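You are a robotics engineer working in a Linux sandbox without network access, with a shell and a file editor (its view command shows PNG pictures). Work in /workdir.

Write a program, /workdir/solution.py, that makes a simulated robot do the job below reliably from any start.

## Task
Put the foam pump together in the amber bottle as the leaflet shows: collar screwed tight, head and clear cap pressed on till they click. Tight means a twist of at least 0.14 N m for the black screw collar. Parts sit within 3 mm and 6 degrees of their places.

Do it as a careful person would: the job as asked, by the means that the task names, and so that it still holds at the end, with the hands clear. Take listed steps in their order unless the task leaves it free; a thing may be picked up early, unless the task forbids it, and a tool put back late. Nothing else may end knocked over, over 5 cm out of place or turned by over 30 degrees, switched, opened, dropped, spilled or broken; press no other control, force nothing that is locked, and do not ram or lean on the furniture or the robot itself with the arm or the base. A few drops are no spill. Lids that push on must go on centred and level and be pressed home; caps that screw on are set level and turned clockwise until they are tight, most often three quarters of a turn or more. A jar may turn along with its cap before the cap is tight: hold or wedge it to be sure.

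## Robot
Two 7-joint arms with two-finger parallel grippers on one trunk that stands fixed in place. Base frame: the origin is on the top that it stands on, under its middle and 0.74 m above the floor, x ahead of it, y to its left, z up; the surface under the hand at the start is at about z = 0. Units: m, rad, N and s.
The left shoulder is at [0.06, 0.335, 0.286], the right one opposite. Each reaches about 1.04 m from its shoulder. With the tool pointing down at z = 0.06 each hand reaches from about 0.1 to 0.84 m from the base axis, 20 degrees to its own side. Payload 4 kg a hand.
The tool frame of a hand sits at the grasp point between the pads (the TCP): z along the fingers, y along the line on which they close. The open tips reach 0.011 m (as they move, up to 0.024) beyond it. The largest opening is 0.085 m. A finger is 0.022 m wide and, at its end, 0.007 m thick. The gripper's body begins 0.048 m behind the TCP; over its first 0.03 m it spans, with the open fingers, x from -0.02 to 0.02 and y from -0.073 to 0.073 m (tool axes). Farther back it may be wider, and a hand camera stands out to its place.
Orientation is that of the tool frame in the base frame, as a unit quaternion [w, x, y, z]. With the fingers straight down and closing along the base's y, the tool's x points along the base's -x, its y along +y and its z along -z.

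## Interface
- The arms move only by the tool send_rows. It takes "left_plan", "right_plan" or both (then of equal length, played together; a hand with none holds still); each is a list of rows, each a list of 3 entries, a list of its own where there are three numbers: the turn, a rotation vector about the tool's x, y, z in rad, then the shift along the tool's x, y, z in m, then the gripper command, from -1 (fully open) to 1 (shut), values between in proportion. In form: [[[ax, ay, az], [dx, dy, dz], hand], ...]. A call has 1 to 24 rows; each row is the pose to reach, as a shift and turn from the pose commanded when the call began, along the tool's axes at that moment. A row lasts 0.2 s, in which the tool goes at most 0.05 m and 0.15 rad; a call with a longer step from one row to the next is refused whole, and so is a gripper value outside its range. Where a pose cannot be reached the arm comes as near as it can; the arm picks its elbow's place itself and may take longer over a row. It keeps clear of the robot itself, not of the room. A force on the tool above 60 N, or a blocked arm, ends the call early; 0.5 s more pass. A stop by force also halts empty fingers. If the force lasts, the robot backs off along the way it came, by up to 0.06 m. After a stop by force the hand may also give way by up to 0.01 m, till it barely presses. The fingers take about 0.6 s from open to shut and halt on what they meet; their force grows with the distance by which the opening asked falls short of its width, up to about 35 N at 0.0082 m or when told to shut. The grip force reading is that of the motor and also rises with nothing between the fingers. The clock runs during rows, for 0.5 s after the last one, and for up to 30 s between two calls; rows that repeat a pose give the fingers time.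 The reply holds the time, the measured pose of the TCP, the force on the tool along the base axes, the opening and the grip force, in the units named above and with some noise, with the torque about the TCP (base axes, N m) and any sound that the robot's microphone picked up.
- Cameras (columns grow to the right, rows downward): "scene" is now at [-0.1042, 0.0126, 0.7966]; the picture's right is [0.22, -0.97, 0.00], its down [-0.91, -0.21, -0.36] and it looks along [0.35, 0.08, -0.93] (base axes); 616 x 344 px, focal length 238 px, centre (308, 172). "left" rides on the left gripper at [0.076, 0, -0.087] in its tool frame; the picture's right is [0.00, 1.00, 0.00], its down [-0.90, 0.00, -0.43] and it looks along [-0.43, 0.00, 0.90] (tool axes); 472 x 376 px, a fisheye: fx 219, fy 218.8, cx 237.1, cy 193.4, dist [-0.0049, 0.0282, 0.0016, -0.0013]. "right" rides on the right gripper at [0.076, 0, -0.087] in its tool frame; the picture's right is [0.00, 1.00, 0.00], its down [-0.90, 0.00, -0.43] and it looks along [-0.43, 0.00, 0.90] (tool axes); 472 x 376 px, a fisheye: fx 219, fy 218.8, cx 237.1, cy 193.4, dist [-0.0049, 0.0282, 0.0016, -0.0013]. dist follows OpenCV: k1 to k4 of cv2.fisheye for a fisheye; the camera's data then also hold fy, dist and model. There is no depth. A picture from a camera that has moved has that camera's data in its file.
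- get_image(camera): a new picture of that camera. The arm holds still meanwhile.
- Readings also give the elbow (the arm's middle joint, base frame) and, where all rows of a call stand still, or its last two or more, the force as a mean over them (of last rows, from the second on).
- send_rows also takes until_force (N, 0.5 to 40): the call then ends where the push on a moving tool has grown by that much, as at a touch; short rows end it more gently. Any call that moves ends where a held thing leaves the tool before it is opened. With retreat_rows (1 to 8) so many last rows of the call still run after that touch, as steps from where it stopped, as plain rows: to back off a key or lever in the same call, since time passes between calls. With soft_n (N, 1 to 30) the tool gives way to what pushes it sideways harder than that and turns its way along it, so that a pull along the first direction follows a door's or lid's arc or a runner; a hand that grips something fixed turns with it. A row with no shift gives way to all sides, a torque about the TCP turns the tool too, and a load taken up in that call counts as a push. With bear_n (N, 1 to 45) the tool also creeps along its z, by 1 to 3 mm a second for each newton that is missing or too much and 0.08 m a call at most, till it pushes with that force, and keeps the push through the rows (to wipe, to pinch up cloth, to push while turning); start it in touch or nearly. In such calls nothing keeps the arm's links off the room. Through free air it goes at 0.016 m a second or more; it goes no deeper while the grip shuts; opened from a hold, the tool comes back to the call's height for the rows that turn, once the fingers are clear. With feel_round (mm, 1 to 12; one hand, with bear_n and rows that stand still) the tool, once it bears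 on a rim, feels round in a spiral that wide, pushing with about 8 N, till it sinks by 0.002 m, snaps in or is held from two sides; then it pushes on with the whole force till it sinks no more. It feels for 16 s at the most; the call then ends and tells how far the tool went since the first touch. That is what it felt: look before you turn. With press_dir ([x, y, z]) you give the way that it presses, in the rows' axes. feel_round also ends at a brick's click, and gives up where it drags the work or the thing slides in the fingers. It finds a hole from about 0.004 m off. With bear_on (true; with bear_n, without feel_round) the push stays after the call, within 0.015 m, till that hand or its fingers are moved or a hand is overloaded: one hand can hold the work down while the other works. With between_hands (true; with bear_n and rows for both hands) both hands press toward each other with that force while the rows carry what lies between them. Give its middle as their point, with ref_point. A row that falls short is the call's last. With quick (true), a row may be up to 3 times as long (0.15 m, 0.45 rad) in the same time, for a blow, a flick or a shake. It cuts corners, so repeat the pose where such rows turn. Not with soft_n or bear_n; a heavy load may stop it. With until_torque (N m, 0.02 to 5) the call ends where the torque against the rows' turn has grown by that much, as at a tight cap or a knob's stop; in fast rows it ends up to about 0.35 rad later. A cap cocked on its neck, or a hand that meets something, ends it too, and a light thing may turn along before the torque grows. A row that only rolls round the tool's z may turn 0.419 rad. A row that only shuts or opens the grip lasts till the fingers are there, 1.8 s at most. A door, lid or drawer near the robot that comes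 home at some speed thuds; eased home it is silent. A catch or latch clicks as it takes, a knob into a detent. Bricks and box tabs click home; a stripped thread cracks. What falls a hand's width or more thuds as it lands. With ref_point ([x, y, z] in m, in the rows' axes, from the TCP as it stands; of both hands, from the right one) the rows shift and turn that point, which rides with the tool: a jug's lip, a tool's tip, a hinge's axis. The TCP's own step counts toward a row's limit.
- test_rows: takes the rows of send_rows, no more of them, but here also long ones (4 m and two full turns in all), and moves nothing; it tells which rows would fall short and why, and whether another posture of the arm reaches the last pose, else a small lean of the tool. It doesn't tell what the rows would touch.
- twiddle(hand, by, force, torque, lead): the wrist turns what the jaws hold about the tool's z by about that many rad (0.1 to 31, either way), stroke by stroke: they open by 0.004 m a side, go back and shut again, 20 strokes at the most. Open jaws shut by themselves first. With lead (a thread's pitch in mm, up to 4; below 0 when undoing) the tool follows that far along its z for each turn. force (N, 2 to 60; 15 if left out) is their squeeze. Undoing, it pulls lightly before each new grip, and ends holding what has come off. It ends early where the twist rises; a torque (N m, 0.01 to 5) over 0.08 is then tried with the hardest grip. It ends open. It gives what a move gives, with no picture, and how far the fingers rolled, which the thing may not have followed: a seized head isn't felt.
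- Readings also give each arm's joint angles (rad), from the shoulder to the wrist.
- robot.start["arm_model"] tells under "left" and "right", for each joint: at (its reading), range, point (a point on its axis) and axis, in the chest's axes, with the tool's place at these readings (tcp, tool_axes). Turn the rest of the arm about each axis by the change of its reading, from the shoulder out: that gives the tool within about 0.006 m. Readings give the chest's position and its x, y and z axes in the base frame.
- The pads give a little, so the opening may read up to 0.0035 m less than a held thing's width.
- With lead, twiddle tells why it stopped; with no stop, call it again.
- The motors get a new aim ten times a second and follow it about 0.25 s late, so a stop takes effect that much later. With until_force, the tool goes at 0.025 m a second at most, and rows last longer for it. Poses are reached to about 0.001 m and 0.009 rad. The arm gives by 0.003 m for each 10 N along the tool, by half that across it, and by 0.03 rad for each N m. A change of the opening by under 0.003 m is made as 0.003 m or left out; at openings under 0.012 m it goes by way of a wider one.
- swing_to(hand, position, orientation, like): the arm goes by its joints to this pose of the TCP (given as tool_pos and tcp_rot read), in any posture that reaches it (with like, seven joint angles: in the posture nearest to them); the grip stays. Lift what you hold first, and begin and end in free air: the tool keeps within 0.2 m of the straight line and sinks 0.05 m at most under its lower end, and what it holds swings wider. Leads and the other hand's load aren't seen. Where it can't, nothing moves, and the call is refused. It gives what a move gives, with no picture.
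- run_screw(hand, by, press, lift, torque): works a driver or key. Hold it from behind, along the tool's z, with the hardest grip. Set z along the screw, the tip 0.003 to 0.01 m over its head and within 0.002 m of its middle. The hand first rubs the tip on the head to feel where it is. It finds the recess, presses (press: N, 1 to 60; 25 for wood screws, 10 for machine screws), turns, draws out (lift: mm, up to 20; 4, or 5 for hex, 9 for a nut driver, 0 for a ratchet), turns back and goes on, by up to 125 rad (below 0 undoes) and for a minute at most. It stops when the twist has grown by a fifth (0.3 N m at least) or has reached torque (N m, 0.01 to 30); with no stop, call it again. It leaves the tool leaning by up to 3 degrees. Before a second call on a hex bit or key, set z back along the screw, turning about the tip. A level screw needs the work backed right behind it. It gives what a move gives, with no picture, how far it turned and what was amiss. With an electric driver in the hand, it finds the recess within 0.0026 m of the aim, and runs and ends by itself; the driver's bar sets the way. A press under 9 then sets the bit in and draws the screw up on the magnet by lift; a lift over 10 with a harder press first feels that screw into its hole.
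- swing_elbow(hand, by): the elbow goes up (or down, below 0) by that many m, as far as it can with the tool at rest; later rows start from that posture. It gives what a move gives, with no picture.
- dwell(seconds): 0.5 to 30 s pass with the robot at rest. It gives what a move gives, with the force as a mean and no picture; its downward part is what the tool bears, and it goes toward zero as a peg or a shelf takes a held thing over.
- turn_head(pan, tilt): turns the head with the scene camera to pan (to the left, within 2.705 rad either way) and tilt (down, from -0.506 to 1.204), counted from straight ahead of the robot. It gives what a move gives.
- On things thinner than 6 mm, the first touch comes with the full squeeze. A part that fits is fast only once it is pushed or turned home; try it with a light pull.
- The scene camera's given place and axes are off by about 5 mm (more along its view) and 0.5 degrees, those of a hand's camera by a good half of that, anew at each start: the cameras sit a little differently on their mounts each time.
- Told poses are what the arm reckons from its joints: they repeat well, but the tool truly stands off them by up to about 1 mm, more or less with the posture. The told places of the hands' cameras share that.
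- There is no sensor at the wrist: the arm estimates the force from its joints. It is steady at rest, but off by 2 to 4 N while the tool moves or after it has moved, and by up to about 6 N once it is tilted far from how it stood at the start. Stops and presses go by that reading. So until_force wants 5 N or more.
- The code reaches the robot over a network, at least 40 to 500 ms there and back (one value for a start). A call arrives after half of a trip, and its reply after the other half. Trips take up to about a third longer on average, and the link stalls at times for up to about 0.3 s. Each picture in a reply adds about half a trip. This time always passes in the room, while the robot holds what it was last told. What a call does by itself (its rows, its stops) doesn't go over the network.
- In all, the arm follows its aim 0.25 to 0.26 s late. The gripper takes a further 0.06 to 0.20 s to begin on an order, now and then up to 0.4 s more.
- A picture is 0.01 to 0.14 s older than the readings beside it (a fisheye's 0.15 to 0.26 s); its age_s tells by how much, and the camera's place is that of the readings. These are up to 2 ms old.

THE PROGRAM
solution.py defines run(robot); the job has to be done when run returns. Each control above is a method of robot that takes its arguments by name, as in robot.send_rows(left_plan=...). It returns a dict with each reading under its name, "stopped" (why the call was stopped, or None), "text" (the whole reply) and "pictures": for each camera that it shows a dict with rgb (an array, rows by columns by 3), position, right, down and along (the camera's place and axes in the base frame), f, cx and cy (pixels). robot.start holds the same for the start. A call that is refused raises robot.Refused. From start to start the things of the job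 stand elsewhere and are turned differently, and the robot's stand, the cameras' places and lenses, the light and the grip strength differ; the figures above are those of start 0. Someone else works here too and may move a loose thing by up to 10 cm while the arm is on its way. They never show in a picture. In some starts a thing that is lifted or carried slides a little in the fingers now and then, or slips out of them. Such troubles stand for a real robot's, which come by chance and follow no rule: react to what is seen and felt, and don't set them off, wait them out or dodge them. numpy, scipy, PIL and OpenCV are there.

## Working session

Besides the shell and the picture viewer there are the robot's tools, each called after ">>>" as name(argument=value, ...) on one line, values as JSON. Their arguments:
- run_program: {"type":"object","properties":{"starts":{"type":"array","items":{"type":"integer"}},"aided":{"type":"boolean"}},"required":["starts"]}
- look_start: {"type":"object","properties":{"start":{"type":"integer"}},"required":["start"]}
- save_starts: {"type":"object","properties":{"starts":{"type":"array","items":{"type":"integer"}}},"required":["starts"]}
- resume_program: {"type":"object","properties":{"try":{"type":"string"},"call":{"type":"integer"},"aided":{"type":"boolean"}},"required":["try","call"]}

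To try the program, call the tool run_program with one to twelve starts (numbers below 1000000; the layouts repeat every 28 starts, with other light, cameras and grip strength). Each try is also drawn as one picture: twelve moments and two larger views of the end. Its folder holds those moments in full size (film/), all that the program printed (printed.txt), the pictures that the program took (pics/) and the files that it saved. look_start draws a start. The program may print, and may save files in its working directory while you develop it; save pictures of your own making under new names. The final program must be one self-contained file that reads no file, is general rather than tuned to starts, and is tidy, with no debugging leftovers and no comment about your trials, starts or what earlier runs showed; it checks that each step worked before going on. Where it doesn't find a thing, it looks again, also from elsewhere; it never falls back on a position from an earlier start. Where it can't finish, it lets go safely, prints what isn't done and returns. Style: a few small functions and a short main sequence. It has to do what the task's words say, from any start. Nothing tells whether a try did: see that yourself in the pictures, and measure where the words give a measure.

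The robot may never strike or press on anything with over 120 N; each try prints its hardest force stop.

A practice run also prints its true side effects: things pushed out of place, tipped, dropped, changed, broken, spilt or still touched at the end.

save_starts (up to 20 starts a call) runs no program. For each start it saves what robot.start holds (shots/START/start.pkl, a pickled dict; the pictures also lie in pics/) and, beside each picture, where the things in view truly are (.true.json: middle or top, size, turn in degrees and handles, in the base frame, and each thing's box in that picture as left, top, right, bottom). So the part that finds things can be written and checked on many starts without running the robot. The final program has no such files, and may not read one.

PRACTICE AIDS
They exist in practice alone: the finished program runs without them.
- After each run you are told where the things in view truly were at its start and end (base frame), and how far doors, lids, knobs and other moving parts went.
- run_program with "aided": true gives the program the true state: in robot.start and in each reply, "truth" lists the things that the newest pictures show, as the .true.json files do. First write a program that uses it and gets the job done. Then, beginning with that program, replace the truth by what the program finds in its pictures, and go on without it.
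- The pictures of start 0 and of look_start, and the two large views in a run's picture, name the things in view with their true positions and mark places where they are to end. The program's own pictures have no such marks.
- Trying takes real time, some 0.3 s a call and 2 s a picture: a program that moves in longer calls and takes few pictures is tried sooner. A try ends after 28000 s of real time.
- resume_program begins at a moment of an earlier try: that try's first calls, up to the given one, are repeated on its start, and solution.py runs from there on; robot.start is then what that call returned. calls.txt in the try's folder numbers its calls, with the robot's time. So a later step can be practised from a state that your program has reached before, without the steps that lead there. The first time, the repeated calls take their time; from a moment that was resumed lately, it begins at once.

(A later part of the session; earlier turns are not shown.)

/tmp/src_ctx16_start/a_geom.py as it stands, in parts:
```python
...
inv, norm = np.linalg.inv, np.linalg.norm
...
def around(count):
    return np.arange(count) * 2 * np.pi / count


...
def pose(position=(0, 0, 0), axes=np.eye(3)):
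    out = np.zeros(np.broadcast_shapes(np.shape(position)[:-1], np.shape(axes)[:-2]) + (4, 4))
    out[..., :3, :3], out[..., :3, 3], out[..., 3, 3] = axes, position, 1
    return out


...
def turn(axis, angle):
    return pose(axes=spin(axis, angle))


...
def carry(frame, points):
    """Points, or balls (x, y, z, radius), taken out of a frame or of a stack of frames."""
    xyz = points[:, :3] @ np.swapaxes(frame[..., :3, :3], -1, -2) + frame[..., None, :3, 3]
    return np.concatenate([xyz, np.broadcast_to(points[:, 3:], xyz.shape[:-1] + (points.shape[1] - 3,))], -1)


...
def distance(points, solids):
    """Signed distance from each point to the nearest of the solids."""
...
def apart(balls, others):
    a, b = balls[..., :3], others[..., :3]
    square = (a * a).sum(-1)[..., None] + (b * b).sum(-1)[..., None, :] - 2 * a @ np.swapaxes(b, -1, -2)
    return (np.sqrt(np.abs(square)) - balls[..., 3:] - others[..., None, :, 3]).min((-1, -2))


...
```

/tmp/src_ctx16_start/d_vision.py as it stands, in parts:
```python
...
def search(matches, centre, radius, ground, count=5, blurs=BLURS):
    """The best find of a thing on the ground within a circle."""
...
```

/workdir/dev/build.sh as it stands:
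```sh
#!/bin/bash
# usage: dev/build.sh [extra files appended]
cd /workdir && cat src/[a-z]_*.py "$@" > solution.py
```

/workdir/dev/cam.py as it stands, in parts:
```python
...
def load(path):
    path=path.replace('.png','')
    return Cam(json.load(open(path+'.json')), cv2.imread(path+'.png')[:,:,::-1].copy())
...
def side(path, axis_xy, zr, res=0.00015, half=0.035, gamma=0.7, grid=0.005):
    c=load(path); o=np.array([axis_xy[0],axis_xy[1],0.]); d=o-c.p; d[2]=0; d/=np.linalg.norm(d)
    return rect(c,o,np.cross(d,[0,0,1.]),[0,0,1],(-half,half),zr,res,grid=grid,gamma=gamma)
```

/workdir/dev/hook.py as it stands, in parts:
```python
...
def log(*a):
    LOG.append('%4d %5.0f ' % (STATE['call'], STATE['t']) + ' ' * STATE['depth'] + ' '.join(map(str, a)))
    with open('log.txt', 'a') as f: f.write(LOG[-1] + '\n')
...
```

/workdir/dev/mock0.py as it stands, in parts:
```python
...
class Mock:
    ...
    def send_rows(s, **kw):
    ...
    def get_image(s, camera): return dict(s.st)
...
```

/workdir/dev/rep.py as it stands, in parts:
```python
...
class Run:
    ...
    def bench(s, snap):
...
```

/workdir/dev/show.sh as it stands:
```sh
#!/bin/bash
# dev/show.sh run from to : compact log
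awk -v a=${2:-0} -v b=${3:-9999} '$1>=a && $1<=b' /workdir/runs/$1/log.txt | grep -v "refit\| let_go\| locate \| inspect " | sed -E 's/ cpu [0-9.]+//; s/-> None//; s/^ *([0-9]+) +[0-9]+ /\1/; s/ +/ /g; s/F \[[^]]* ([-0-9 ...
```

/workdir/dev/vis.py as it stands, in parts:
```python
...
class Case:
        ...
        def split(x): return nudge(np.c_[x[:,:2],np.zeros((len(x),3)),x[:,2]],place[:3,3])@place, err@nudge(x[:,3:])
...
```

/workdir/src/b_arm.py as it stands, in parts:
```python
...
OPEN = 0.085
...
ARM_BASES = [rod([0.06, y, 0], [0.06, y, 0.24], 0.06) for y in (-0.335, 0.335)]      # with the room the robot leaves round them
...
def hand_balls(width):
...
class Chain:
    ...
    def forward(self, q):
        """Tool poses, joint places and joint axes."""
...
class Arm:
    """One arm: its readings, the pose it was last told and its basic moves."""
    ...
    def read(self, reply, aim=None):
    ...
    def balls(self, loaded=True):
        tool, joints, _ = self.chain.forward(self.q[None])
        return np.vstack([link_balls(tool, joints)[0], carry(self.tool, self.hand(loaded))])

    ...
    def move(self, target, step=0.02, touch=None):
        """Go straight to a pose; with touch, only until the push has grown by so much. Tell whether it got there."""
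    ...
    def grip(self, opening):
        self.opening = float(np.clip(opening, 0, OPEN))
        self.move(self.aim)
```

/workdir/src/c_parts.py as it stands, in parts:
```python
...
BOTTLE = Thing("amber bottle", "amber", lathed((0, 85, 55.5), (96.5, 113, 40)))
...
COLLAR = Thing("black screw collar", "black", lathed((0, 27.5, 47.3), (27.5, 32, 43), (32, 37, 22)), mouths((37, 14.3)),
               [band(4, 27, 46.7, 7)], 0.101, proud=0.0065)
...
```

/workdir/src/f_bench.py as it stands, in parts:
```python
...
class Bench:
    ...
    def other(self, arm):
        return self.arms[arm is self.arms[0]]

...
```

```bash
cd /workdir && cat > /tmp/t80.py <<'EOF'
exec(open('/workdir/dev/rep.py').read())
r=Run('072_start58')
for rec in r.records:
    if 380<=rec['call']<=450 and rec['fn'] in('check_hold','confirm'):
        b=r.bench(rec['args'][0][1]); a=b.arms[1]
        tool,j,_=a.chain.forward(a.q[None])
        print(rec['call'],rec['fn'],a.q,'tool z',a.tool[:3,2],'x',a.tool[:3,0],'elbow',j[0,3],'wrist',j[0,5],'tcp',a.tool[:3,3])
EOF
python3 /tmp/t80.py; dev/show.sh 072_start58 424 520 170 | grep -v "STOP send\|move right touch None" | tail -42 | cut -c1-140
```

```text
384 confirm [ 0.021  1.11  -1.262  1.646  1.108  1.258 -2.114] tool z [-0.003  0.003 -1.   ] x [ 0.828 -0.56  -0.004] elbow [ 0.434 -0.332  0.478] wrist [ 0.446 -0.031  0.388] tcp [ 0.446 -0.031  0.078]
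399 check_hold [-0.01   1.475 -1.11   1.827 -0.496  0.794 -0.885] tool z [-0.781  0.625 -0.   ] x [-0.  0. -1.] elbow [ 0.478 -0.343  0.332] wrist [ 0.414 -0.067  0.195] tcp [0.172 0.126 0.195]
399 confirm [-0.01   1.475 -1.11   1.827 -0.496  0.794 -0.885] tool z [-0.781  0.625 -0.   ] x [-0.  0. -1.] elbow [ 0.478 -0.343  0.332] wrist [ 0.414 -0.067  0.195] tcp [0.172 0.126 0.195]
404 check_hold [-0.003  1.541 -1.077  1.803 -0.45   0.792 -0.855] tool z [-0.783  0.622 -0.004] x [ 0.004 -0.001 -1.   ] elbow [ 0.48  -0.34   0.304] wrist [ 0.413 -0.067  0.163] tcp [0.171 0.125 0.161]
404 confirm [-0.003  1.541 -1.077  1.803 -0.45   0.792 -0.855] tool z [-0.783  0.622 -0.004] x [ 0.004 -0.001 -1.   ] elbow [ 0.48  -0.34   0.304] wrist [ 0.413 -0.067  0.163] tcp [0.171 0.125 0.161]
427 check_hold [ 0.038  1.923 -1.168  1.677 -0.572  1.093 -0.653] tool z [-0.662  0.512  0.548] x [-0.424  0.348 -0.836] elbow [ 0.457 -0.324  0.146] wrist [ 0.375 -0.037  0.048] tcp [0.17  0.121 0.218]
427 confirm [ 0.038  1.923 -1.168  1.677 -0.572  1.093 -0.653] tool z [-0.662  0.512  0.548] x [-0.424  0.348 -0.836] elbow [ 0.457 -0.324  0.146] wrist [ 0.375 -0.037  0.048] tcp [0.17  0.121 0.218]
424 move right touch 6.0 False at [169.7 122.1 215.8] short [-1.8 -2.8 71.6] Fz -1.7 w [19.7]
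427 check_hold right -> q0.21/445 [-0.4 -0.2 -1.2] tilt 1/1
427 confirm bottle -> q0.22/1365 [-0.2 0.4 -0.5] tilt 0/0
429 move right touch 6.0 False at [166.7 119.4 217.9] short [-3.6 -7.6 73.8] Fz -0.4 w [19.7]
432 move right touch 6.0 False at [170.1 123.6 216.2] short [-1.5 -3.4 72.1] Fz -2.3 w [19.7]
435 move right touch 6.0 False at [167.9 121.1 217.8] short [-3.1 -7.0 73.7] Fz -1.4 w [19.7]
438 move right touch 6.0 False at [168.0 123.3 229.3] short [-1.7 -4.8 85.2] Fz -2.2 w [19.7]
441 move right touch 6.0 False at [167.2 123.4 216.3] short [-1.8 -3.6 72.2] Fz -0.6 w [19.7]
444 move right touch 6.0 False at [166.1 118.4 218.4] short [-3.6 -7.5 74.3] Fz -2.7 w [19.7]
447 move right touch 6.0 False at [170.3 125.4 214.4] short [-0.7 -0.5 70.3] Fz -1.1 w [19.7]
450 move right touch 6.0 False at [171.2 122.6 215.1] short [-1.1 -3.3 71.0] Fz -3.5 w [19.7]
453 move right touch 6.0 False at [168.8 120.4 216.7] short [-2.8 -6.6 72.6] Fz -0.6 w [19.7]
456 move right touch 6.0 False at [170.3 124.3 215.2] short [-0.0 -2.7 71.1] Fz -2.6 w [19.7]
459 move right touch 6.0 False at [168.9 119.4 228.6] short [-0.8 -6.5 84.5] Fz -2.9 w [19.7]
462 move right touch 6.0 False at [168.1 121.7 214.9] short [-2.2 -3.1 70.8] Fz -2.2 w [19.7]
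465 move right touch 6.0 False at [168.4 118.0 216.6] short [-3.2 -6.8 72.5] Fz -2.8 w [19.7]
468 move right touch 6.0 False at [170.9 121.9 215.5] short [-2.7 -4.0 71.4] Fz -1.8 w [19.7]
471 move right touch 6.0 False at [169.3 120.4 216.3] short [-3.9 -6.8 72.2] Fz -2. w [19.7]
474 move right touch 6.0 False at [171.7 125.0 214.9] short [-0.6 -3.1 70.8] Fz -0.5 w [19.7]
477 move right touch 6.0 False at [169.5 122.1 216.1] short [-1.5 -6.4 72.0] Fz -1.4 w [19.7]
480 move right touch 6.0 False at [168.3 125.2 214.6] short [-1.4 -2.9 70.5] Fz -1.7 w [19.7]
483 move right touch 6.0 False at [166.5 120.6 217.2] short [-2.2 -6.6 73.1] Fz -2.6 w [19.7]
486 move right touch 6.0 False at [165.3 116.5 217.8] short [-3.1 -9.4 73.7] Fz -2.4 w [19.7]
489 move right touch 6.0 False at [167.3 121.3 214.0] short [-1.4 -3.3 69.9] Fz -2.4 w [19.7]
492 move right touch 6.0 False at [167.6 117.1 215.3] short [-2.1 -6.5 71.2] Fz -0.3 w [19.7]
495 move right touch 6.0 False at [169.3 120.3 215.4] short [-1.7 -3.0 71.3] Fz -1. w [19.7]
498 move right touch 6.0 False at [169.7 117.3 217.0] short [-2.6 -6.3 72.9] Fz -2. w [19.7]
501 move right touch 6.0 False at [172.0 121.1 214.7] short [-1.2 -3.5 70.6] Fz -2.2 w [19.7]
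503 set_down right 
509 move right touch 6.0 False at [399.3 -74.1 27.0] short [0.4 0.3 1.7] Fz 2.2 w [19.7]
510 grip right [38.5] -> [38.1] gf 0.1 Fz 1.7
511 TROUBLE it does not go in
511recover 
518 spot bottle -> True q0.24/1867 [0.6 -0.2 -0.5] tilt 0/0
```

```bash
cd /workdir && cat > /tmp/t81.py <<'EOF'
exec(open('/workdir/dev/rep.py').read())
import re
for d in sorted(glob.glob('/workdir/runs/06[47]_*')+glob.glob('/workdir/runs/072_*')):
    L=open(d+'/log.txt').read().split('\n'); r=None
    for i,l in enumerate(L):
        if 'twiddle {' not in l: continue
        call=int(l.split()[0]); end=np.array(eval(re.search(r'\} (\[[^]]*\])',l).group(1)))*1000
        m=next(x for x in L[i::-1] if 'touch 6.0' in x); side=m.split()[3]; st=np.array(re.search(r'at \[([^]]*)\]',m).group(1).split(),float)
        tilts=[int(x.split()[-1]) for x in L[i-7:i] if 'TRUTH moved' in x and int(x.split()[0])==call]
        r=r or Run(d); rec=[x for x in r.records if x['fn']=='confirm' and x['call']<call][-1]; b=r.bench(rec['args'][0][1])
        a=b.arms[side=='right']; h=b.other(a); B=b.places[BOTTLE][:3,3]
        ups=[carry(a.tool@turn(Z,t),hand_balls(.055)) for t in around(24)]; ups=[u-[0,0,a.tool[2,3]-st[2]/1000,0] for u in ups]
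        hh=min(apart(u,carry(h.tool,hand_balls(.055))) for u in ups); hl=min(apart(u,h.balls()[:19]) for u in ups)
        print(r.name[:11],side[0],'drift',(end-st)[:2].round(0),'tilt',max(tilts+[0]),re.search(r"'stopped': '?(.{0,22})",l).group(1),'| hold yaw %4.0f'%np.degrees(np.arctan2(*h.tool[1::-1,2])),'tilt %.0f'%np.degrees(np.arccos(-h.tool[2,2])),'cam','up' if h.tool[2,0]>0 else 'dn','back %.0f'%(1000*norm((h.tool[:3,3]-B)[:2])),'hh %.0f hl %.0f ll %.0f'%(1000*hh,1000*hl,1000*apart(a.balls()[:19],h.balls()[:19])),'base %.0f'%(1000*(.06+distance(B+.1*Z,ARM_BASES))))
EOF
python3 /tmp/t81.py
```

```text
064_start37 l drift [ 0. -0.] tilt 0 the wrist has no room  | hold yaw  -25 tilt 76 cam up back 9 hh 11 hl -9 ll 86 base 149
064_start37 l drift [-0. -0.] tilt 0 the wrist has no room  | hold yaw  -25 tilt 76 cam up back 9 hh 10 hl -9 ll 87 base 149
064_start37 l drift [-0. -0.] tilt 0 the wrist has no room  | hold yaw  -25 tilt 76 cam up back 9 hh 11 hl -9 ll 87 base 149
064_start37 l drift [-0. -0.] tilt 0 the wrist has no room  | hold yaw  -25 tilt 76 cam up back 9 hh 10 hl -9 ll 87 base 149
064_start37 l drift [ 0. -0.] tilt 0 the wrist has no room  | hold yaw  -25 tilt 76 cam up back 9 hh 10 hl -8 ll 87 base 149
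064_start37 l drift [ 0. -0.] tilt 0 the arm has no room fo | hold yaw  172 tilt 76 cam up back 9 hh 10 hl -11 ll 71 base 149
064_start37 l drift [-0. -0.] tilt 0 the arm has no room fo | hold yaw  172 tilt 76 cam up back 9 hh 9 hl -11 ll 71 base 148
064_start37 l drift [0. 0.] tilt 0 the arm has no room fo | hold yaw  172 tilt 76 cam up back 9 hh 9 hl -12 ll 70 base 148
064_start37 l drift [ 0. -0.] tilt 0 the arm has no room fo | hold yaw  172 tilt 76 cam up back 9 hh 9 hl -12 ll 70 base 148
064_start37 l drift [-0. -0.] tilt 0 the arm has no room fo | hold yaw  172 tilt 76 cam up back 9 hh 10 hl -12 ll 70 base 148
064_start37 l drift [0. 0.] tilt 0 the arm has no room fo | hold yaw  172 tilt 76 cam up back 9 hh 9 hl -9 ll 73 base 149
064_start37 l drift [1. 0.] tilt 0 the arm has no room fo | hold yaw  172 tilt 76 cam up back 9 hh 9 hl -11 ll 71 base 148
064_start37 l drift [0. 0.] tilt 0 the arm has no room fo | hold yaw  172 tilt 76 cam up back 9 hh 10 hl -11 ll 71 base 149
064_start37 l drift [1. 0.] tilt 0 the arm has no room fo | hold yaw  172 tilt 76 cam up back 9 hh 10 hl -11 ll 72 base 149
064_start37 l drift [ 0. -0.] tilt 0 the arm has no room fo | hold yaw  172 tilt 76 cam up back 9 hh 10 hl -11 ll 71 base 148
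064_start37 l drift [0. 0.] tilt 0 the arm has no room fo | hold yaw  170 tilt 76 cam up back 8 hh 11 hl -9 ll 73 base 149
064_start37 l drift [0. 0.] tilt 0 the arm has no room fo | hold yaw  170 tilt 76 cam up back 8 hh 10 hl -10 ll 73 base 149
064_start37 l drift [-0. -0.] tilt 0 the arm has no room fo | hold yaw  170 tilt 76 cam up back 9 hh 11 hl -10 ll 73 base 148
064_start37 l drift [0. 0.] tilt 0 the arm has no room fo | hold yaw  170 tilt 76 cam up back 8 hh 10 hl -10 ll 73 base 149
064_start37 l drift [1. 0.] tilt 0 the arm has no room fo | hold yaw  170 tilt 76 cam up back 8 hh 10 hl -10 ll 73 base 149
064_start37 l drift [1. 0.] tilt 0 the arm has no room fo | hold yaw  172 tilt 76 cam up back 8 hh 9 hl -7 ll 80 base 149
064_start37 l drift [0. 0.] tilt 0 the arm has no room fo | hold yaw  172 tilt 76 cam up back 8 hh 10 hl -8 ll 79 base 149
064_start37 l drift [ 0. -0.] tilt 0 the arm has no room fo | hold yaw  172 tilt 76 cam up back 8 hh 9 hl -8 ll 79 base 149
064_start37 l drift [1. 1.] tilt 0 the arm has no room fo | hold yaw  172 tilt 76 cam up back 9 hh 10 hl -8 ll 81 base 149
064_start37 l drift [0. 0.] tilt 0 the arm has no room fo | hold yaw  172 tilt 76 cam up back 8 hh 9 hl -8 ll 79 base 149
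064_start38 l drift [-0. -2.] tilt 0 the wrist has no room  | hold yaw  -21 tilt 76 cam up back 9 hh 17 hl -4 ll 96 base 144
064_start38 l drift [ 0. -0.] tilt 0 the wrist has no room  | hold yaw  -21 tilt 76 cam up back 9 hh 12 hl -15 ll 82 base 142
064_start38 l drift [-0. -1.] tilt 0 the wrist has no room  | hold yaw  -21 tilt 76 cam up back 10 hh 11 hl -14 ll 82 base 142
064_start38 l drift [-0. -0.] tilt 0 the wrist has no room  | hold yaw  -21 tilt 76 cam up back 10 hh 10 hl -15 ll 81 base 142
064_start38 l drift [ 0. -0.] tilt 0 the wrist has no room  | hold yaw  -21 tilt 76 cam up back 10 hh 9 hl -16 ll 81 base 142
064_start38 l drift [-2.  0.] tilt 0 None, 't': 1399.6, 'fi | hold yaw  170 tilt 76 cam up back 9 hh 11 hl -5 ll 84 base 144
064_start38 l drift [1. 0.] tilt 0 the twist at the wrist | hold yaw  170 tilt 76 cam up back 9 hh 7 hl -5 ll 81 base 144
064_start39 l drift [-1.  0.] tilt 0 the twist at the wrist | hold yaw  157 tilt 76 cam up back 9 hh 10 hl 8 ll 101 base 168
064_start40 l drift [-1.  0.] tilt 0 None, 't': 626.5, 'fin | hold yaw  159 tilt 76 cam up back 9 hh 10 hl 7 ll 100 base 169
064_start40 l drift [-1.  0.] tilt 0 None, 't': 698.3, 'fin | hold yaw  159 tilt 76 cam up back 9 hh 8 hl 9 ll 100 base 169
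064_start40 l drift [0. 1.] tilt 0 the twist at the wrist | hold yaw  159 tilt 76 cam up back 9 hh 8 hl 9 ll 97 base 169
064_start41 r drift [1. 1.] tilt 0 None, 't': 595.2, 'fin | hold yaw    8 tilt 76 cam up back 8 hh 10 hl 68 ll 155 base 235
064_start41 r drift [1. 1.] tilt 0 the twist at the wrist | hold yaw    8 tilt 76 cam up back 9 hh 8 hl 70 ll 154 base 235
064_start42 r drift [-0. -0.] tilt 0 None, 't': 689.1, 'fin | hold yaw -128 tilt 72 cam up back 9 hh 3 hl 30 ll 120 base 182
064_start42 r drift [-0.  0.] tilt 0 None, 't': 761.5, 'fin | hold yaw -128 tilt 72 cam up back 11 hh 4 hl 31 ll 120 base 183
064_start42 r drift [-0.  0.] tilt 0 None, 't': 833.6, 'fin | hold yaw -128 tilt 72 cam up back 11 hh 3 hl 32 ll 120 base 183
064_start42 r drift [0. 0.] tilt 0 the twist at the wrist | hold yaw -128 tilt 72 cam up back 11 hh 3 hl 33 ll 119 base 183
064_start43 l drift [-1.  1.] tilt 0 None, 't': 635.4, 'fin | hold yaw  -24 tilt 76 cam up back 9 hh 10 hl -4 ll 91 base 154
064_start43 l drift [-2.  0.] tilt 0 None, 't': 710.5, 'fin | hold yaw  -24 tilt 76 cam up back 10 hh 9 hl -6 ll 88 base 154
064_start43 l drift [-1. -0.] tilt 0 the twist at the wrist | hold yaw  -24 tilt 76 cam up back 11 hh 9 hl -5 ll 86 base 154
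064_start43 l drift [ 0. -0.] tilt 0 the twist at the wrist | hold yaw  -22 tilt 76 cam up back 9 hh 8 hl -4 ll 87 base 155
064_start43 l drift [1. 2.] tilt 0 the twist at the wrist | hold yaw  -23 tilt 76 cam up back 9 hh 7 hl -4 ll 87 base 156
064_start44 l drift [-1. -0.] tilt 0 None, 't': 650.6, 'fin | hold yaw  152 tilt 76 cam up back 9 hh 11 hl 143 ll 277 base 232
064_start44 l drift [0. 0.] tilt 0 the twist at the wrist | hold yaw  152 tilt 76 cam up back 9 hh 8 hl 138 ll 276 base 232
064_start46 l drift [1. 0.] tilt 0 None, 't': 660.4, 'fin | hold yaw  137 tilt 76 cam up back 9 hh 11 hl 144 ll 306 base 212
064_start46 l drift [0. 0.] tilt 0 the twist at the wrist | hold yaw  137 tilt 76 cam up back 10 hh 10 hl 140 ll 302 base 211
064_start48 l drift [-1.  0.] tilt 0 None, 't': 641.1, 'fin | hold yaw   13 tilt 57 cam dn back 7 hh 5 hl 77 ll 63 base 200
064_start48 r drift [-2. -0.] tilt 0 the twist at the wrist | hold yaw -120 tilt 76 cam up back 9 hh 9 hl 36 ll 122 base 198
064_start49 l drift [0. 0.] tilt 0 None, 't': 726.9, 'fin | hold yaw  144 tilt 76 cam up back 9 hh 11 hl 144 ll 306 base 262
064_start49 l drift [1. 0.] tilt 0 the twist at the wrist | hold yaw  144 tilt 76 cam up back 9 hh 9 hl 141 ll 301 base 262
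067_start50 r drift [ 2. -0.] tilt 0 None, 't': 794.0, 'fin | hold yaw   -7 tilt 76 cam up back 9 hh 10 hl 67 ll 146 base 232
067_start50 r drift [0. 1.] tilt 0 the twist at the wrist | hold yaw   -7 tilt 76 cam up back 10 hh 9 hl 67 ll 144 base 232
067_start51 r drift [0. 0.] tilt 0 the twist at the wrist | hold yaw -113 tilt 76 cam up back 9 hh 10 hl 51 ll 140 base 216
067_start52 r drift [-1.  0.] tilt 0 the twist at the wrist | hold yaw -111 tilt 76 cam up back 9 hh 10 hl 54 ll 143 base 218
067_start53 r drift [-1.  0.] tilt 0 the twist at the wrist | hold yaw    9 tilt 76 cam up back 9 hh 11 hl 63 ll 152 base 218
067_start54 r drift [-0. -0.] tilt 0 None, 't': 695.5, 'fin | hold yaw    6 tilt 76 cam up back 9 hh 11 hl 68 ll 156 base 235
067_start54 r drift [0. 0.] tilt 0 the twist at the wrist | hold yaw    6 tilt 76 cam up back 13 hh 11 hl 70 ll 154 base 236
067_start55 r drift [ 24. -13.] tilt 6 the grip shut on nothi | hold yaw    6 tilt 76 cam up back 9 hh 10 hl 53 ll 142 base 219
067_start55 r drift [-1.  0.] tilt 0 None, 't': 855.1, 'fin | hold yaw    9 tilt 76 cam up back 9 hh 9 hl 55 ll 143 base 221
067_start55 r drift [-0. -0.] tilt 0 the twist at the wrist | hold yaw    9 tilt 76 cam up back 12 hh 11 hl 58 ll 142 base 223
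067_start56 r drift [-1.  0.] tilt 0 None, 't': 698.8, 'fin | hold yaw -116 tilt 76 cam up back 9 hh 10 hl 51 ll 139 base 215
067_start56 r drift [0. 1.] tilt 0 the twist at the wrist | hold yaw -116 tilt 76 cam up back 10 hh 10 hl 53 ll 139 base 216
067_start59 l drift [-0. -0.] tilt 0 None, 't': 653.2, 'fin | hold yaw  136 tilt 76 cam up back 9 hh 11 hl 144 ll 306 base 230
067_start59 l drift [-0.  0.] tilt 0 the twist at the wrist | hold yaw  136 tilt 76 cam up back 9 hh 8 hl 139 ll 300 base 229
067_start60 l drift [-1.  0.] tilt 0 None, 't': 697.2, 'fin | hold yaw  160 tilt 76 cam up back 9 hh 10 hl 50 ll 141 base 215
067_start60 l drift [0. 0.] tilt 0 the twist at the wrist | hold yaw  160 tilt 76 cam up back 8 hh 7 hl 52 ll 137 base 215
067_start61 l drift [-0.  1.] tilt 0 None, 't': 1100.5, 'fi | hold yaw  160 tilt 76 cam up back 9 hh 10 hl 55 ll 144 base 220
067_start61 l drift [1. 1.] tilt 0 the twist at the wrist | hold yaw  160 tilt 76 cam up back 9 hh 8 hl 56 ll 141 base 220
067_start63 r drift [ 10. -10.] tilt 10 the grip shut on nothi | hold yaw   -4 tilt 76 cam up back 9 hh 10 hl 102 ll 186 base 260
067_start63 r drift [19. -9.] tilt 10 the grip shut on nothi | hold yaw   -3 tilt 76 cam up back 9 hh 9 hl 105 ll 188 base 263
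067_start63 r drift [12. -3.] tilt 12 the grip shut on nothi | hold yaw   -3 tilt 76 cam up back 9 hh 9 hl 99 ll 182 base 266
067_start63 r drift [ 1. -3.] tilt 3 the twist at the wrist | hold yaw   -2 tilt 76 cam up back 9 hh 8 hl 99 ll 180 base 266
072_start47 l drift [2. 0.] tilt 0 None, 't': 1308.2, 'fi | hold yaw  134 tilt 76 cam up back 4 hh 6 hl 139 ll 303 base 228
072_start47 l drift [0. 1.] tilt 0 the twist at the wrist | hold yaw  134 tilt 76 cam up back 3 hh 4 hl 136 ll 298 base 229
072_start56 r drift [-1.  1.] tilt 0 None, 't': 794.7, 'fin | hold yaw -120 tilt 76 cam up back 4 hh 7 hl 49 ll 137 base 213
072_start56 r drift [1. 1.] tilt 0 the twist at the wrist | hold yaw -120 tilt 76 cam up back 6 hh 6 hl 51 ll 137 base 214
072_start57 r drift [-2. -1.] tilt 0 the twist at the wrist | hold yaw -120 tilt 76 cam up back 4 hh 7 hl 55 ll 142 base 219
072_start58 r drift [18. -4.] tilt 10 the grip shut on nothi | hold yaw    1 tilt 76 cam up back 4 hh 6 hl 53 ll 139 base 218
072_start58 l drift [ 0. -0.] tilt 0 the twist at the wrist | hold yaw  147 tilt 76 cam up back 4 hh 5 hl 138 ll 300 base 222
072_start60 l drift [0. 0.] tilt 0 None, 't': 1146.9, 'fi | hold yaw  156 tilt 72 cam up back 4 hh 1 hl 64 ll 152 base 220
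072_start60 l drift [0. 1.] tilt 0 the twist at the wrist | hold yaw  156 tilt 72 cam up back 5 hh -2 hl 66 ll 148 base 219
072_start61 l drift [-0.  1.] tilt 0 None, 't': 751.2, 'fin | hold yaw  -10 tilt 76 cam up back 4 hh 7 hl 64 ll 153 base 219
072_start61 l drift [0. 0.] tilt 0 the twist at the wrist | hold yaw  -10 tilt 76 cam up back 5 hh 4 hl 66 ll 150 base 219
072_start62 l drift [0. 0.] tilt 0 None, 't': 733.5, 'fin | hold yaw  121 tilt 76 cam up back 4 hh 7 hl 140 ll 303 base 228
072_start62 l drift [ 0. -1.] tilt 0 the twist at the wrist | hold yaw  121 tilt 76 cam up back 3 hh 3 hl 136 ll 298 base 228
072_start63 r drift [5. 0.] tilt 2 None, 't': 693.9, 'fin | hold yaw   -1 tilt 76 cam up back 4 hh 7 hl 103 ll 188 base 261
072_start63 r drift [-1. -2.] tilt 0 the twist at the wrist | hold yaw   -1 tilt 76 cam up back 8 hh 9 hl 105 ll 187 base 262
072_start66 l drift [ 1. -1.] tilt 0 None, 't': 762.7, 'fin | hold yaw   -3 tilt 72 cam up back 4 hh 0 hl 68 ll 154 base 235
072_start66 l drift [-0.  0.] tilt 0 the twist at the wrist | hold yaw   -3 tilt 72 cam up back 4 hh -2 hl 69 ll 153 base 234
```

```bash
cd /workdir && for r in 067_start55 067_start63 072_start63 072_start58; do echo == $r; grep -B7 "twiddle {" runs/$r/log.txt | grep -E "TRUTH moved (piston|bottle)|twiddle \{|touch 6" | sed -E 's/^ *([0-9]+) +[0-9]+ +/\1 /' | cut -c1-330 | head -12; done; cat > /tmp/t82.py <<'EOF'
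exec(open('/workdir/dev/rep.py').read())
import re
for d in sorted(glob.glob('/workdir/runs/06[47]_*')+glob.glob('/workdir/runs/072_*')):
    L=open(d+'/log.txt').read().split('\n'); r=None
    for i,l in enumerate(L):
        if 'twiddle {' not in l: continue
        call=int(l.split()[0]); end=np.array(eval(re.search(r'\} (\[[^]]*\])',l).group(1)))*1000
        m=next(x for x in L[i::-1] if 'touch 6.0' in x); side=m.split()[3]; st=np.array(re.search(r'at \[([^]]*)\]',m).group(1).split(),float)
        if side!='right': continue
        r=r or Run(d); rec=[x for x in r.records if x['fn']=='confirm' and x['call']<call][-1]; b=r.bench(rec['args'][0][1])
        a=b.arms[side=='right']; h=b.other(a); T=rec['truth'][COLLAR.name]['centre']
        print(r.name[:11],'drift',(end-st)[:2].round(0),'off',(st[:2]-1000*np.array(T[:2])).round(1),'q',a.q.round(2),'yaw %.0f'%np.degrees(np.arctan2(*h.tool[1::-1,2])),re.search(r"'fingers rolled': ([0-9.]+), 'strokes': (\d+)",l).groups(),'F',re.search(r'F (\[[^]]*\])',m).group(1))
EOF
python3 /tmp/t82.py
```

```text
== 067_start55
216 move right touch 6.0 True at [166.8 142.3 137.9] short [0.1 -0.1 -0.0] F [1.1 0.1 0.8] w [70.4]
217 TRUTH moved piston [0.166, 0.142, 0.134] -> [0.156, 0.142, 0.136] tilt 6
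217 twiddle {'stopped': 'the grip shut on nothing', 't': 645.1, 'fingers rolled': 0.873, 'strokes': 1} [0.1908, 0.1296, 0.1421] | ['fingers rolled: 0.873', 'strokes: 1', 'stopped: the grip shut on nothing']
266 move right touch 6.0 True at [171.0 141.0 137.3] short [0.1 -0.9 -0.2] F [-0.1 -1.2  0.4] w [70.4]
267 twiddle {'stopped': None, 't': 855.1, 'fingers rolled': 9.215, 'strokes': 4} [0.17, 0.141, 0.1397] | ['fingers rolled: 9.215', 'strokes: 4']
274 move right touch 6.0 True at [169.4 141.9 133.2] short [-0.3 0.0 0.1] F [-1.1 -1.2  0.2] w [69.1]
275 twiddle {'stopped': 'the twist at the wrist rose to the torque asked for', 't': 889.9, 'fingers rolled': 2.443, 'strokes': 3} [0.1691, 0.1416, 0.132] | ['fingers rolled: 2.443', 'strokes: 3', 'stopped: the twist at the wrist rose to the torque asked for']
== 067_start63
193 move right touch 6.0 True at [193.0 109.1 137.8] short [0.4 0.3 -0.1] F [ 0.  -1.   1.2] w [70.4]
194 TRUTH moved piston [0.192, 0.109, 0.134] -> [0.173, 0.112, 0.136] tilt 10
194 twiddle {'stopped': 'the grip shut on nothing', 't': 567.4, 'fingers rolled': 3.421, 'strokes': 2} [0.2034, 0.0994, 0.1643] | ['fingers rolled: 3.421', 'strokes: 2', 'stopped: the grip shut on nothing']
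235 move right touch 6.0 True at [196.8 109.1 135.7] short [-0.1 -0.2 -0.6] F [ 0.9 -1.3 -0.2] w [70.4]
236 TRUTH moved piston [0.196, 0.109, 0.134] -> [0.178, 0.111, 0.136] tilt 10
236 twiddle {'stopped': 'the grip shut on nothing', 't': 715.9, 'fingers rolled': 2.985, 'strokes': 2} [0.2156, 0.1005, 0.1391] | ['fingers rolled: 2.985', 'strokes: 2', 'stopped: the grip shut on nothing']
285 move right touch 6.0 True at [202.6 109.7 134.8] short [-0.0 0.1 -0.1] F [ 0.3 -0.7 -0.2] w [70.1]
286 TRUTH moved piston [0.203, 0.109, 0.134] -> [0.174, 0.113, 0.136] tilt 12
286 twiddle {'stopped': 'the grip shut on nothing', 't': 878.1, 'fingers rolled': 2.897, 'strokes': 2} [0.2147, 0.1067, 0.1363] | ['fingers rolled: 2.897', 'strokes: 2', 'stopped: the grip shut on nothing']
334 move right touch 6.0 True at [203.1 109.9 133.0] short [-0.0 0.0 -0.5] F [ 0.3 -0.6  0.4] w [70.1]
335 TRUTH moved piston [0.203, 0.108, 0.134] -> [0.197, 0.109, 0.135] tilt 3
335 twiddle {'stopped': 'the twist at the wrist rose to the torque asked for', 't': 1056.8, 'fingers rolled': 5.899, 'strokes': 5} [0.2043, 0.1073, 0.1376] | ['fingers rolled: 5.899', 'strokes: 5', 'stopped: the twist at the wrist rose to the torque asked for']
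== 072_start63
256 move right touch 6.0 True at [193.5 109.6 137.9] short [-0.2 -0.3 -0.0] F [-0.2 -1.   1.3] w [70.1]
257 TRUTH moved piston [0.193, 0.109, 0.134] -> [0.188, 0.107, 0.135] tilt 2
257 twiddle {'stopped': None, 't': 693.9, 'fingers rolled': 9.18, 'strokes': 4} [0.1983, 0.1098, 0.1428] | ['fingers rolled: 9.18', 'strokes: 4']
265 move right touch 6.0 True at [193.5 109.4 133.5] short [-0.2 -0.5 -0.0] F [ 0.3 -0.5  0.3] w [68.8]
266 twiddle {'stopped': 'the twist at the wrist rose to the torque asked for', 't': 750.1, 'fingers rolled': 3.648, 'strokes': 4} [0.1921, 0.1078, 0.1356] | ['fingers rolled: 3.648', 'strokes: 4', 'stopped: the twist at the wrist rose to the torque asked for']
== 072_start58
260 move right touch 6.0 True at [152.8 135.8 137.5] short [0.2 0.2 -0.4] F [-0.4  0.5  1. ] w [70.4]
261 TRUTH moved piston [0.152, 0.137, 0.134] -> [0.132, 0.136, 0.136] tilt 10
261 twiddle {'stopped': 'the grip shut on nothing', 't': 824.6, 'fingers rolled': 9.564, 'strokes': 5} [0.1713, 0.1317, 0.1381] | ['fingers rolled: 9.564', 'strokes: 5', 'stopped: the grip shut on nothing']
304 move left touch 6.0 True at [158.2 136.5 133.3] short [0.2 0.3 -0.0] F [3.2 0.2 2.6] w [70.0]
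305 twiddle {'stopped': 'the twist at the wrist rose to the torque asked for', 't': 961.0, 'fingers rolled': 3.997, 'strokes': 4} [0.1582, 0.1363, 0.1317] | ['fingers rolled: 3.997', 'strokes: 4', 'stopped: the twist at the wrist rose to the torque asked for']
064_start41 drift [1. 1.] off [-2.9 -1.1] q [-1.43 -0.62 -2.42  1.57 -0.44  1.12 -0.31] yaw 8 ('10.315', '5') F [-0.9  0.4  0.4]
064_start41 drift [1. 1.] off [-1.6 -0.8] q [-1.37 -0.66 -2.31  1.57 -0.52  1.14 -0.25] yaw 8 ('2.985', '4') F [ 0.  -0.7 -0.8]
064_start42 drift [-0. -0.] off [ 0.2 -0.2] q [-1.39 -0.69 -2.42  1.44 -0.47  1.19  2.64] yaw -128 ('4.189', '7') F [-0.5  1.3  1.3]
064_start42 drift [-0.  0.] off [ 0.3 -0.6] q [-1.39 -0.69 -2.43  1.44 -0.47  1.18  2.64] yaw -128 ('4.189', '7') F [-1.4  0.8  1. ]
064_start42 drift [-0.  0.] off [ 0.2 -0.7] q [-1.4  -0.69 -2.44  1.45 -0.47  1.17  2.64] yaw -128 ('4.189', '7') F [-0.9  1.3 -0.2]
064_start42 drift [0. 0.] off [ 0.1 -0.4] q [-1.39 -0.69 -2.43  1.45 -0.48  1.17  2.65] yaw -128 ('0.803', '3') F [-2.3  1.4  2.1]
064_start48 drift [-2. -0.] off [1.3 0.4] q [-1.47 -0.72 -2.44  1.39 -0.47  1.2   2.74] yaw -120 ('5.271', '8') F [ 0.3 -0.5 -0.7]
067_start50 drift [ 2. -0.] off [-0.5  1.1] q [-1.3  -0.59 -2.34  1.66 -0.46  1.09 -1.44] yaw -7 ('8.255', '4') F [-0.9  2.1  1.6]
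067_start50 drift [0. 1.] off [-0.7 -0.7] q [-1.42 -0.55 -2.54  1.66 -0.35  1.04  2.65] yaw -7 ('4.835', '6') F [1.  1.9 1.9]
067_start51 drift [0. 0.] off [-0.5 -0.8] q [ 0.7   1.06 -1.4   1.38  1.04  1.52  2.68] yaw -113 ('13.265', '6') F [ 0.8 -1.2  0.1]
067_start52 drift [-1.  0.] off [0.2 0.4] q [ 0.68  1.05 -1.42  1.42  1.04  1.51  2.66] yaw -111 ('13.265', '6') F [-0.8 -1.6 -1.6]
067_start53 drift [-1.  0.] off [1.1 0.2] q [ 1.32  0.56 -0.01  1.53  0.01  1.05 -0.81] yaw 9 ('13.439', '7') F [ 1.8  0.2 -0.6]
067_start54 drift [-0. -0.] off [0.8 0.8] q [-1.4  -0.64 -2.36  1.57 -0.48  1.14 -0.33] yaw 6 ('9.268', '5') F [-0.2 -2.1  2.2]
067_start54 drift [0. 0.] off [0.5 0.3] q [-1.52 -0.59 -2.56  1.57 -0.35  1.08  1.67] yaw 6 ('3.944', '4') F [-1.   0.2  2.4]
067_start55 drift [ 24. -13.] off [0.8 0.3] q [-1.38 -0.62 -2.41  1.57 -0.44  1.12 -0.4 ] yaw 6 ('0.873', '1') F [1.1 0.1 0.8]
067_start55 drift [-1.  0.] off [ 1. -1.] q [-1.39 -0.62 -2.41  1.56 -0.44  1.12 -0.39] yaw 9 ('9.215', '4') F [-0.1 -1.2  0.4]
067_start55 drift [-0. -0.] off [ 0.4 -0.1] q [-1.5  -0.6  -2.58  1.56 -0.34  1.08  1.62] yaw 9 ('2.443', '3') F [-1.1 -1.2  0.2]
067_start56 drift [-1.  0.] off [1.  0.2] q [-1.56 -0.64 -2.61  1.47 -0.34  1.14  2.68] yaw -116 ('7.679', '7') F [0.4 0.6 1.7]
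067_start56 drift [0. 1.] off [-0.1  0. ] q [-1.56 -0.63 -2.61  1.48 -0.34  1.12  2.68] yaw -116 ('5.812', '7') F [-1.4  1.   0.7]
067_start63 drift [ 10. -10.] off [1.  1.1] q [-1.36 -0.61 -2.29  1.65 -0.49  1.11 -1.31] yaw -4 ('3.421', '2') F [ 0.  -1.   1.2]
067_start63 drift [19. -9.] off [-0.2  1.1] q [-1.43 -0.58 -2.38  1.65 -0.44  1.09 -1.36] yaw -3 ('2.985', '2') F [ 0.9 -1.3 -0.2]
067_start63 drift [12. -3.] off [-0.4  0.7] q [-1.42 -0.6  -2.34  1.64 -0.48  1.1  -1.31] yaw -3 ('2.897', '2') F [ 0.3 -0.7 -0.2]
067_start63 drift [ 1. -3.] off [0.1 0.9] q [-1.41 -0.61 -2.32  1.64 -0.49  1.1  -1.3 ] yaw -2 ('5.899', '5') F [ 0.3 -0.6  0.4]
072_start56 drift [-1.  1.] off [0.5 0.1] q [-1.51 -0.62 -2.58  1.5  -0.35  1.13  2.66] yaw -120 ('7.679', '7') F [0.1 0.6 0.1]
072_start56 drift [1. 1.] off [-0.6 -1.3] q [-1.42 -0.66 -2.42  1.51 -0.46  1.15  0.65] yaw -120 ('4.869', '5') F [-0.1  1.   0.1]
072_start57 drift [-2. -1.] off [1.8 1.4] q [ 0.68  1.05 -1.41  1.42  1.03  1.51  2.15] yaw -120 ('13.265', '6') F [-0.1  0.1  1.6]
072_start58 drift [18. -4.] off [ 0.8 -1.2] q [-1.31 -0.63 -2.34  1.59 -0.48  1.13 -0.91] yaw 1 ('9.564', '5') F [-0.4  0.5  1. ]
072_start63 drift [5. 0.] off [-0.5  0.6] q [-1.39 -0.6  -2.33  1.65 -0.48  1.1  -0.8 ] yaw -1 ('9.18', '4') F [-0.2 -1.   1.3]
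072_start63 drift [-1. -2.] off [4.5 2.4] q [-1.49 -0.56 -2.49  1.66 -0.38  1.06 -0.36] yaw -1 ('3.648', '4') F [ 0.3 -0.5  0.3]
```

```bash
cd /workdir && cat dev/exp20.py; sed -n 255,263p runs/072_start58/calls.txt
```

```text
def run(robot):
    import pickle
    np.set_printoptions(precision=4, suppress=True, linewidth=200)
    start = pickle.load(open('/workdir/runs/067_start47/records.pkl', 'rb'))['start']
    robot.start.update({k: start[k] for k in ('arm_model', 'chest position')})
    arms = [Arm(robot, s, {}) for s in ('left', 'right')]
    arm = max(arms, key=lambda a: robot.start[a.side + "_grasp_force"]); arm.opening = 0.0255
    robot.get_image(camera=arm.side)
    def say(s):
        print(s, arm.tool[:3, 3], 'F', arm.force, 'w', arm.width, [(t['name'][-6:], t['centre'], t['tilt']) for t in arm.reply.get('truth', []) if t['name'] in ('pump barrel', 'neck seal', 'amber bottle')])
    arm.move(arm.aim); say('start')
    arm.grip(0.036); say('open')
    arm.move(arm.aim); say('wait')
    arm.grip(0.046); say('open')
255 741.7 s swing_to
256 747.4 s swing_to
257 747.6 s get_image
258 748.6 s send_rows
259 751.5 s send_rows
260 824.6 s twiddle
261 826.1 s send_rows
262 828.1 s send_rows
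263 829.2 s send_rows
```

```bash
cd /workdir && cat > dev/exp21.py <<'EOF'

def run(robot):
    import pickle
    np.set_printoptions(precision=2, suppress=True, linewidth=200)
    start = pickle.load(open('/workdir/runs/072_start58/records.pkl', 'rb'))['start']
    robot.start.update({k: start[k] for k in ('arm_model', 'chest position')})
    holder, arm = [Arm(robot, s, {}) for s in ('left', 'right')]
    arm.opening = 0.07
    robot.get_image(camera='right'); robot.get_image(camera='scene')
    home = arm.tool.copy()
    def say(s):
        r = arm.reply; T = {t['name']: t for t in r.get('truth', [])}; c = T.get(COLLAR.name, {})
        print('%-6s' % s, 't%.0f' % r.get('t', 0), 'dev', (1000 * (arm.tool - home)[:3, 3]).round(1), 'lean %.1f' % np.degrees(np.arccos(min(1, -arm.tool[2, 2]))), 'q', arm.q[[0, 2, 4, 6]], 'F', arm.force, 'T', r['right_wrist_torque'][2], r['left_wrist_torque'][2], 'w%.1f' % (1000 * arm.width), c.get('centre'), c.get('tilt'), c.get('yaw'), (r.get('stopped') or '')[:60])
    def roll(angle, step, sink=0., **k):
        n = int(abs(angle) / step + .99); grip = 1 - 2 * arm.opening / OPEN
        rows = [[[0, 0, angle * i / n], [0, 0, sink * i / n], grip] for i in range(1, n + 1)]
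        aim = arm.aim @ turn(Z, angle) @ pose(sink * Z)
        r = robot.send_rows(right_plan=rows, **k); arm.read(r, None if r['stopped'] else aim)
        return not r['stopped']
    arm.move(arm.aim); say('start')
    for a in (-1.35, 1.35, 1.35, -1.35):
        roll(a, .4); say('free')
    roll(-1.35, .4); say('back')
    for k in range(6):
        arm.grip(0.04); say('grip')
        ok = roll(1.35, .2, 0.00065, until_torque=0.3); say('turn')
        if ok: ok = roll(1.35, .2, 0.00065, until_torque=0.3); say('turn')
        if not ok:
            arm.read(robot.dwell(seconds=0.6)); say('dwell')
            roll(0.2, .05, until_torque=0.2); say('more')
            arm.grip(0.07); say('open')
            break
        arm.grip(0.07)
        roll(-2.7, .4); say('back')
EOF
dev/build.sh dev/aid.py dev/exp21.py
```

```text
(no output)
```

>>> resume_program(try="072_start58", call=259, aided=true)

```text
start 58: the program ran to its end; ended at 820 s after 38 calls; force stops 0; side effects: fp bottle is still touched; picture: runs/073_start58/film.png
truly, at the start (base frame, m): amber bottle middle [0.141, 0.162, 0.057], turned -89.0 degrees; neck seal middle [0.111, 0.019, 0.026], turned -91.0 degrees; pump barrel middle [0.216, -0.225, 0.017], turned -55.0 degrees; pump spring middle [0.109, -0.051, 0.035], turned -91.0 degrees; teal piston middle [0.1, -0.085, 0.035], turned 138.0 degrees; yellow gauze insert middle [0.108, -0.121, 0.031], turned -91.0 degrees; black screw collar middle [0.215, 0.054, 0.024], turned 57.0 degrees; white pump head middle [0.099, -0.246, 0.011], turned -85.0 degrees; clear dust cap middle [0.239, -0.132, 0.032], turned 93.0 degrees; leaflet middle [0.423, 0.276, 0.133], turned -82.0 degrees; pump drying board middle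 [0.149, -0.087, 0.047], turned -91.0 degrees
truly, at the end (base frame, m): amber bottle middle [0.153, 0.136, 0.057], turned -96.0 degrees; neck seal middle [0.153, 0.137, 0.112], turned -125.0 degrees; pump barrel middle [0.153, 0.136, 0.069], turned 80.0 degrees; pump spring middle [0.153, 0.135, 0.092], turned -131.0 degrees; teal piston middle [0.153, 0.136, 0.134], turned 92.0 degrees; yellow gauze insert middle [0.108, -0.121, 0.031], turned -91.0 degrees; black screw collar middle [0.153, 0.136, 0.119], turned -7.0 degrees; white pump head middle [0.099, -0.246, 0.011], turned -85.0 degrees; clear dust cap middle [0.239, -0.132, 0.032], turned 93.0 degrees; pump drying board middle [0.149, -0.087, 0.047], turned -91.0 degrees; leaflet middle [0.423, 0.276, 0.133], turned -82.0 degrees
[0.153, 0.136, 0.123] 0 97.0 
grip   t785 dev [ 0.5 -0.1 -2.4] lean 0.3 q [-1.63 -2.86 -0.19  0.19] F [-1.6 -0.3  0.8] T 0.09 -0.13 w46.9 [0.153, 0.136, 0.123] 0 97.0 
turn   t787 dev [-0.1  0.2 -2.8] lean 0.3 q [-1.32 -2.34 -0.57 -0.84] F [-1.6  2.3  0.5] T -0.01 -0.18 w46.9 [0.153, 0.136, 0.123] 0 20.0 
turn   t789 dev [ 0.3  0.4 -3.6] lean 0.3 q [-1.24 -2.17 -0.69 -2.09] F [-0.3  2.2 -0.4] T 0.11 -0.23 w46.9 [0.153, 0.135, 0.122] 0 -57.0 
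back   t793 dev [ 0.1 -0.1 -4. ] lean 0.3 q [-1.66 -2.9  -0.17  0.17] F [-0.7 -1.7  0. ] T 0.14 -0.17 w70.0 [0.153, 0.136, 0.122] 0 -57.0 
grip   t794 dev [ 0.3  0.  -3.9] lean 0.3 q [-1.66 -2.9  -0.17  0.17] F [-0.6  0.   2.1] T 0.1 -0.22 w45.9 [0.153, 0.136, 0.122] 0 -57.0 
turn   t797 dev [-0.2  0.3 -4.6] lean 0.2 q [-1.32 -2.34 -0.57 -0.84] F [-1.9 -0.9  1. ] T 0.06 -0.35 w45.9 [0.153, 0.136, 0.121] 0 -135.0 
turn   t799 dev [ 0.2  0.6 -5.1] lean 0.3 q [-1.25 -2.19 -0.68 -2.1 ] F [1.  1.5 1. ] T 0.03 -0.17 w45.9 [0.153, 0.135, 0.121] 0 148.0 
back   t803 dev [-0.4  0.1 -5.5] lean 0.2 q [-1.67 -2.91 -0.16  0.17] F [-0.4 -0.1  0.7] T 0.1 -0.24 w70.4 [0.153, 0.136, 0.121] 0 148.0 
grip   t805 dev [ 0.4  0.  -5.2] lean 0.4 q [-1.67 -2.91 -0.17  0.18] F [-1.2 -1.7  0.6] T 0.05 -0.24 w46.9 [0.153, 0.136, 0.121] 0 148.0 
turn   t807 dev [ 0.1  0.4 -5.8] lean 0.2 q [-1.34 -2.37 -0.55 -0.85] F [-1.6 -0.9 -1.3] T 0.13 -0.16 w46.9 [0.153, 0.136, 0.12] 0 71.0 
turn   t809 dev [ 0.3 -0.5 -6.2] lean 0.1 q [-1.25 -2.2  -0.67 -2.1 ] F [ 0.6 -0.3  0.1] T 0.23 -0.42 w45.9 [0.153, 0.136, 0.119] 0 -2.0 
back   t813 dev [ 0.2  0.2 -6.5] lean 0.1 q [-1.67 -2.91 -0.16  0.17] F [-1.6  0.4 -0.3] T 0.04 -0.16 w70.4 [0.153, 0.136, 0.119] 0 -2.0 
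grip   t815 dev [ 0.3  0.1 -6.4] lean 0.2 q [-1.67 -2.91 -0.16  0.17] F [-0.9 -1.4 -0.9] T 0.15 -0.23 w46.9 [0.153, 0.136, 0.119] 0 -2.0 
turn   t816 dev [ 0.6 -0.1 -6.4] lean 0.2 q [-1.61 -2.81 -0.23  0.09] F [-2.  -0.2 -0.3] T 0.04 -0.28 w45.9 [0.153, 0.136, 0.119] 0 -6.0 stopped in row 3 (right hand): the torque grew by the amount
dwell  t817 dev [ 0.4  0.1 -6.4] lean 0.1 q [-1.61 -2.81 -0.23  0.09] F [-2.2  1.1  0.2] T 0.12 -0.34 w45.9 [0.153, 0.136, 0.119] 0 -6.0 
more   t818 dev [ 0.5  0.3 -6.4] lean 0.1 q [-1.6  -2.8  -0.24  0.08] F [-0.2  0.3 -1. ] T -0.31 -0.04 w45.9 [0.153, 0.136, 0.119] 0 -7.0 stopped in row 2 (right hand): the torque grew by the amount
open   t820 dev [ 0.4  0.3 -6.4] lean 0.2 q [-1.6  -2.81 -0.24  0.09] F [-1.1  0.4 -0.4] T 0.03 -0.44 w70.4 [0.153, 0.136, 0.119] 0 -7.0
```

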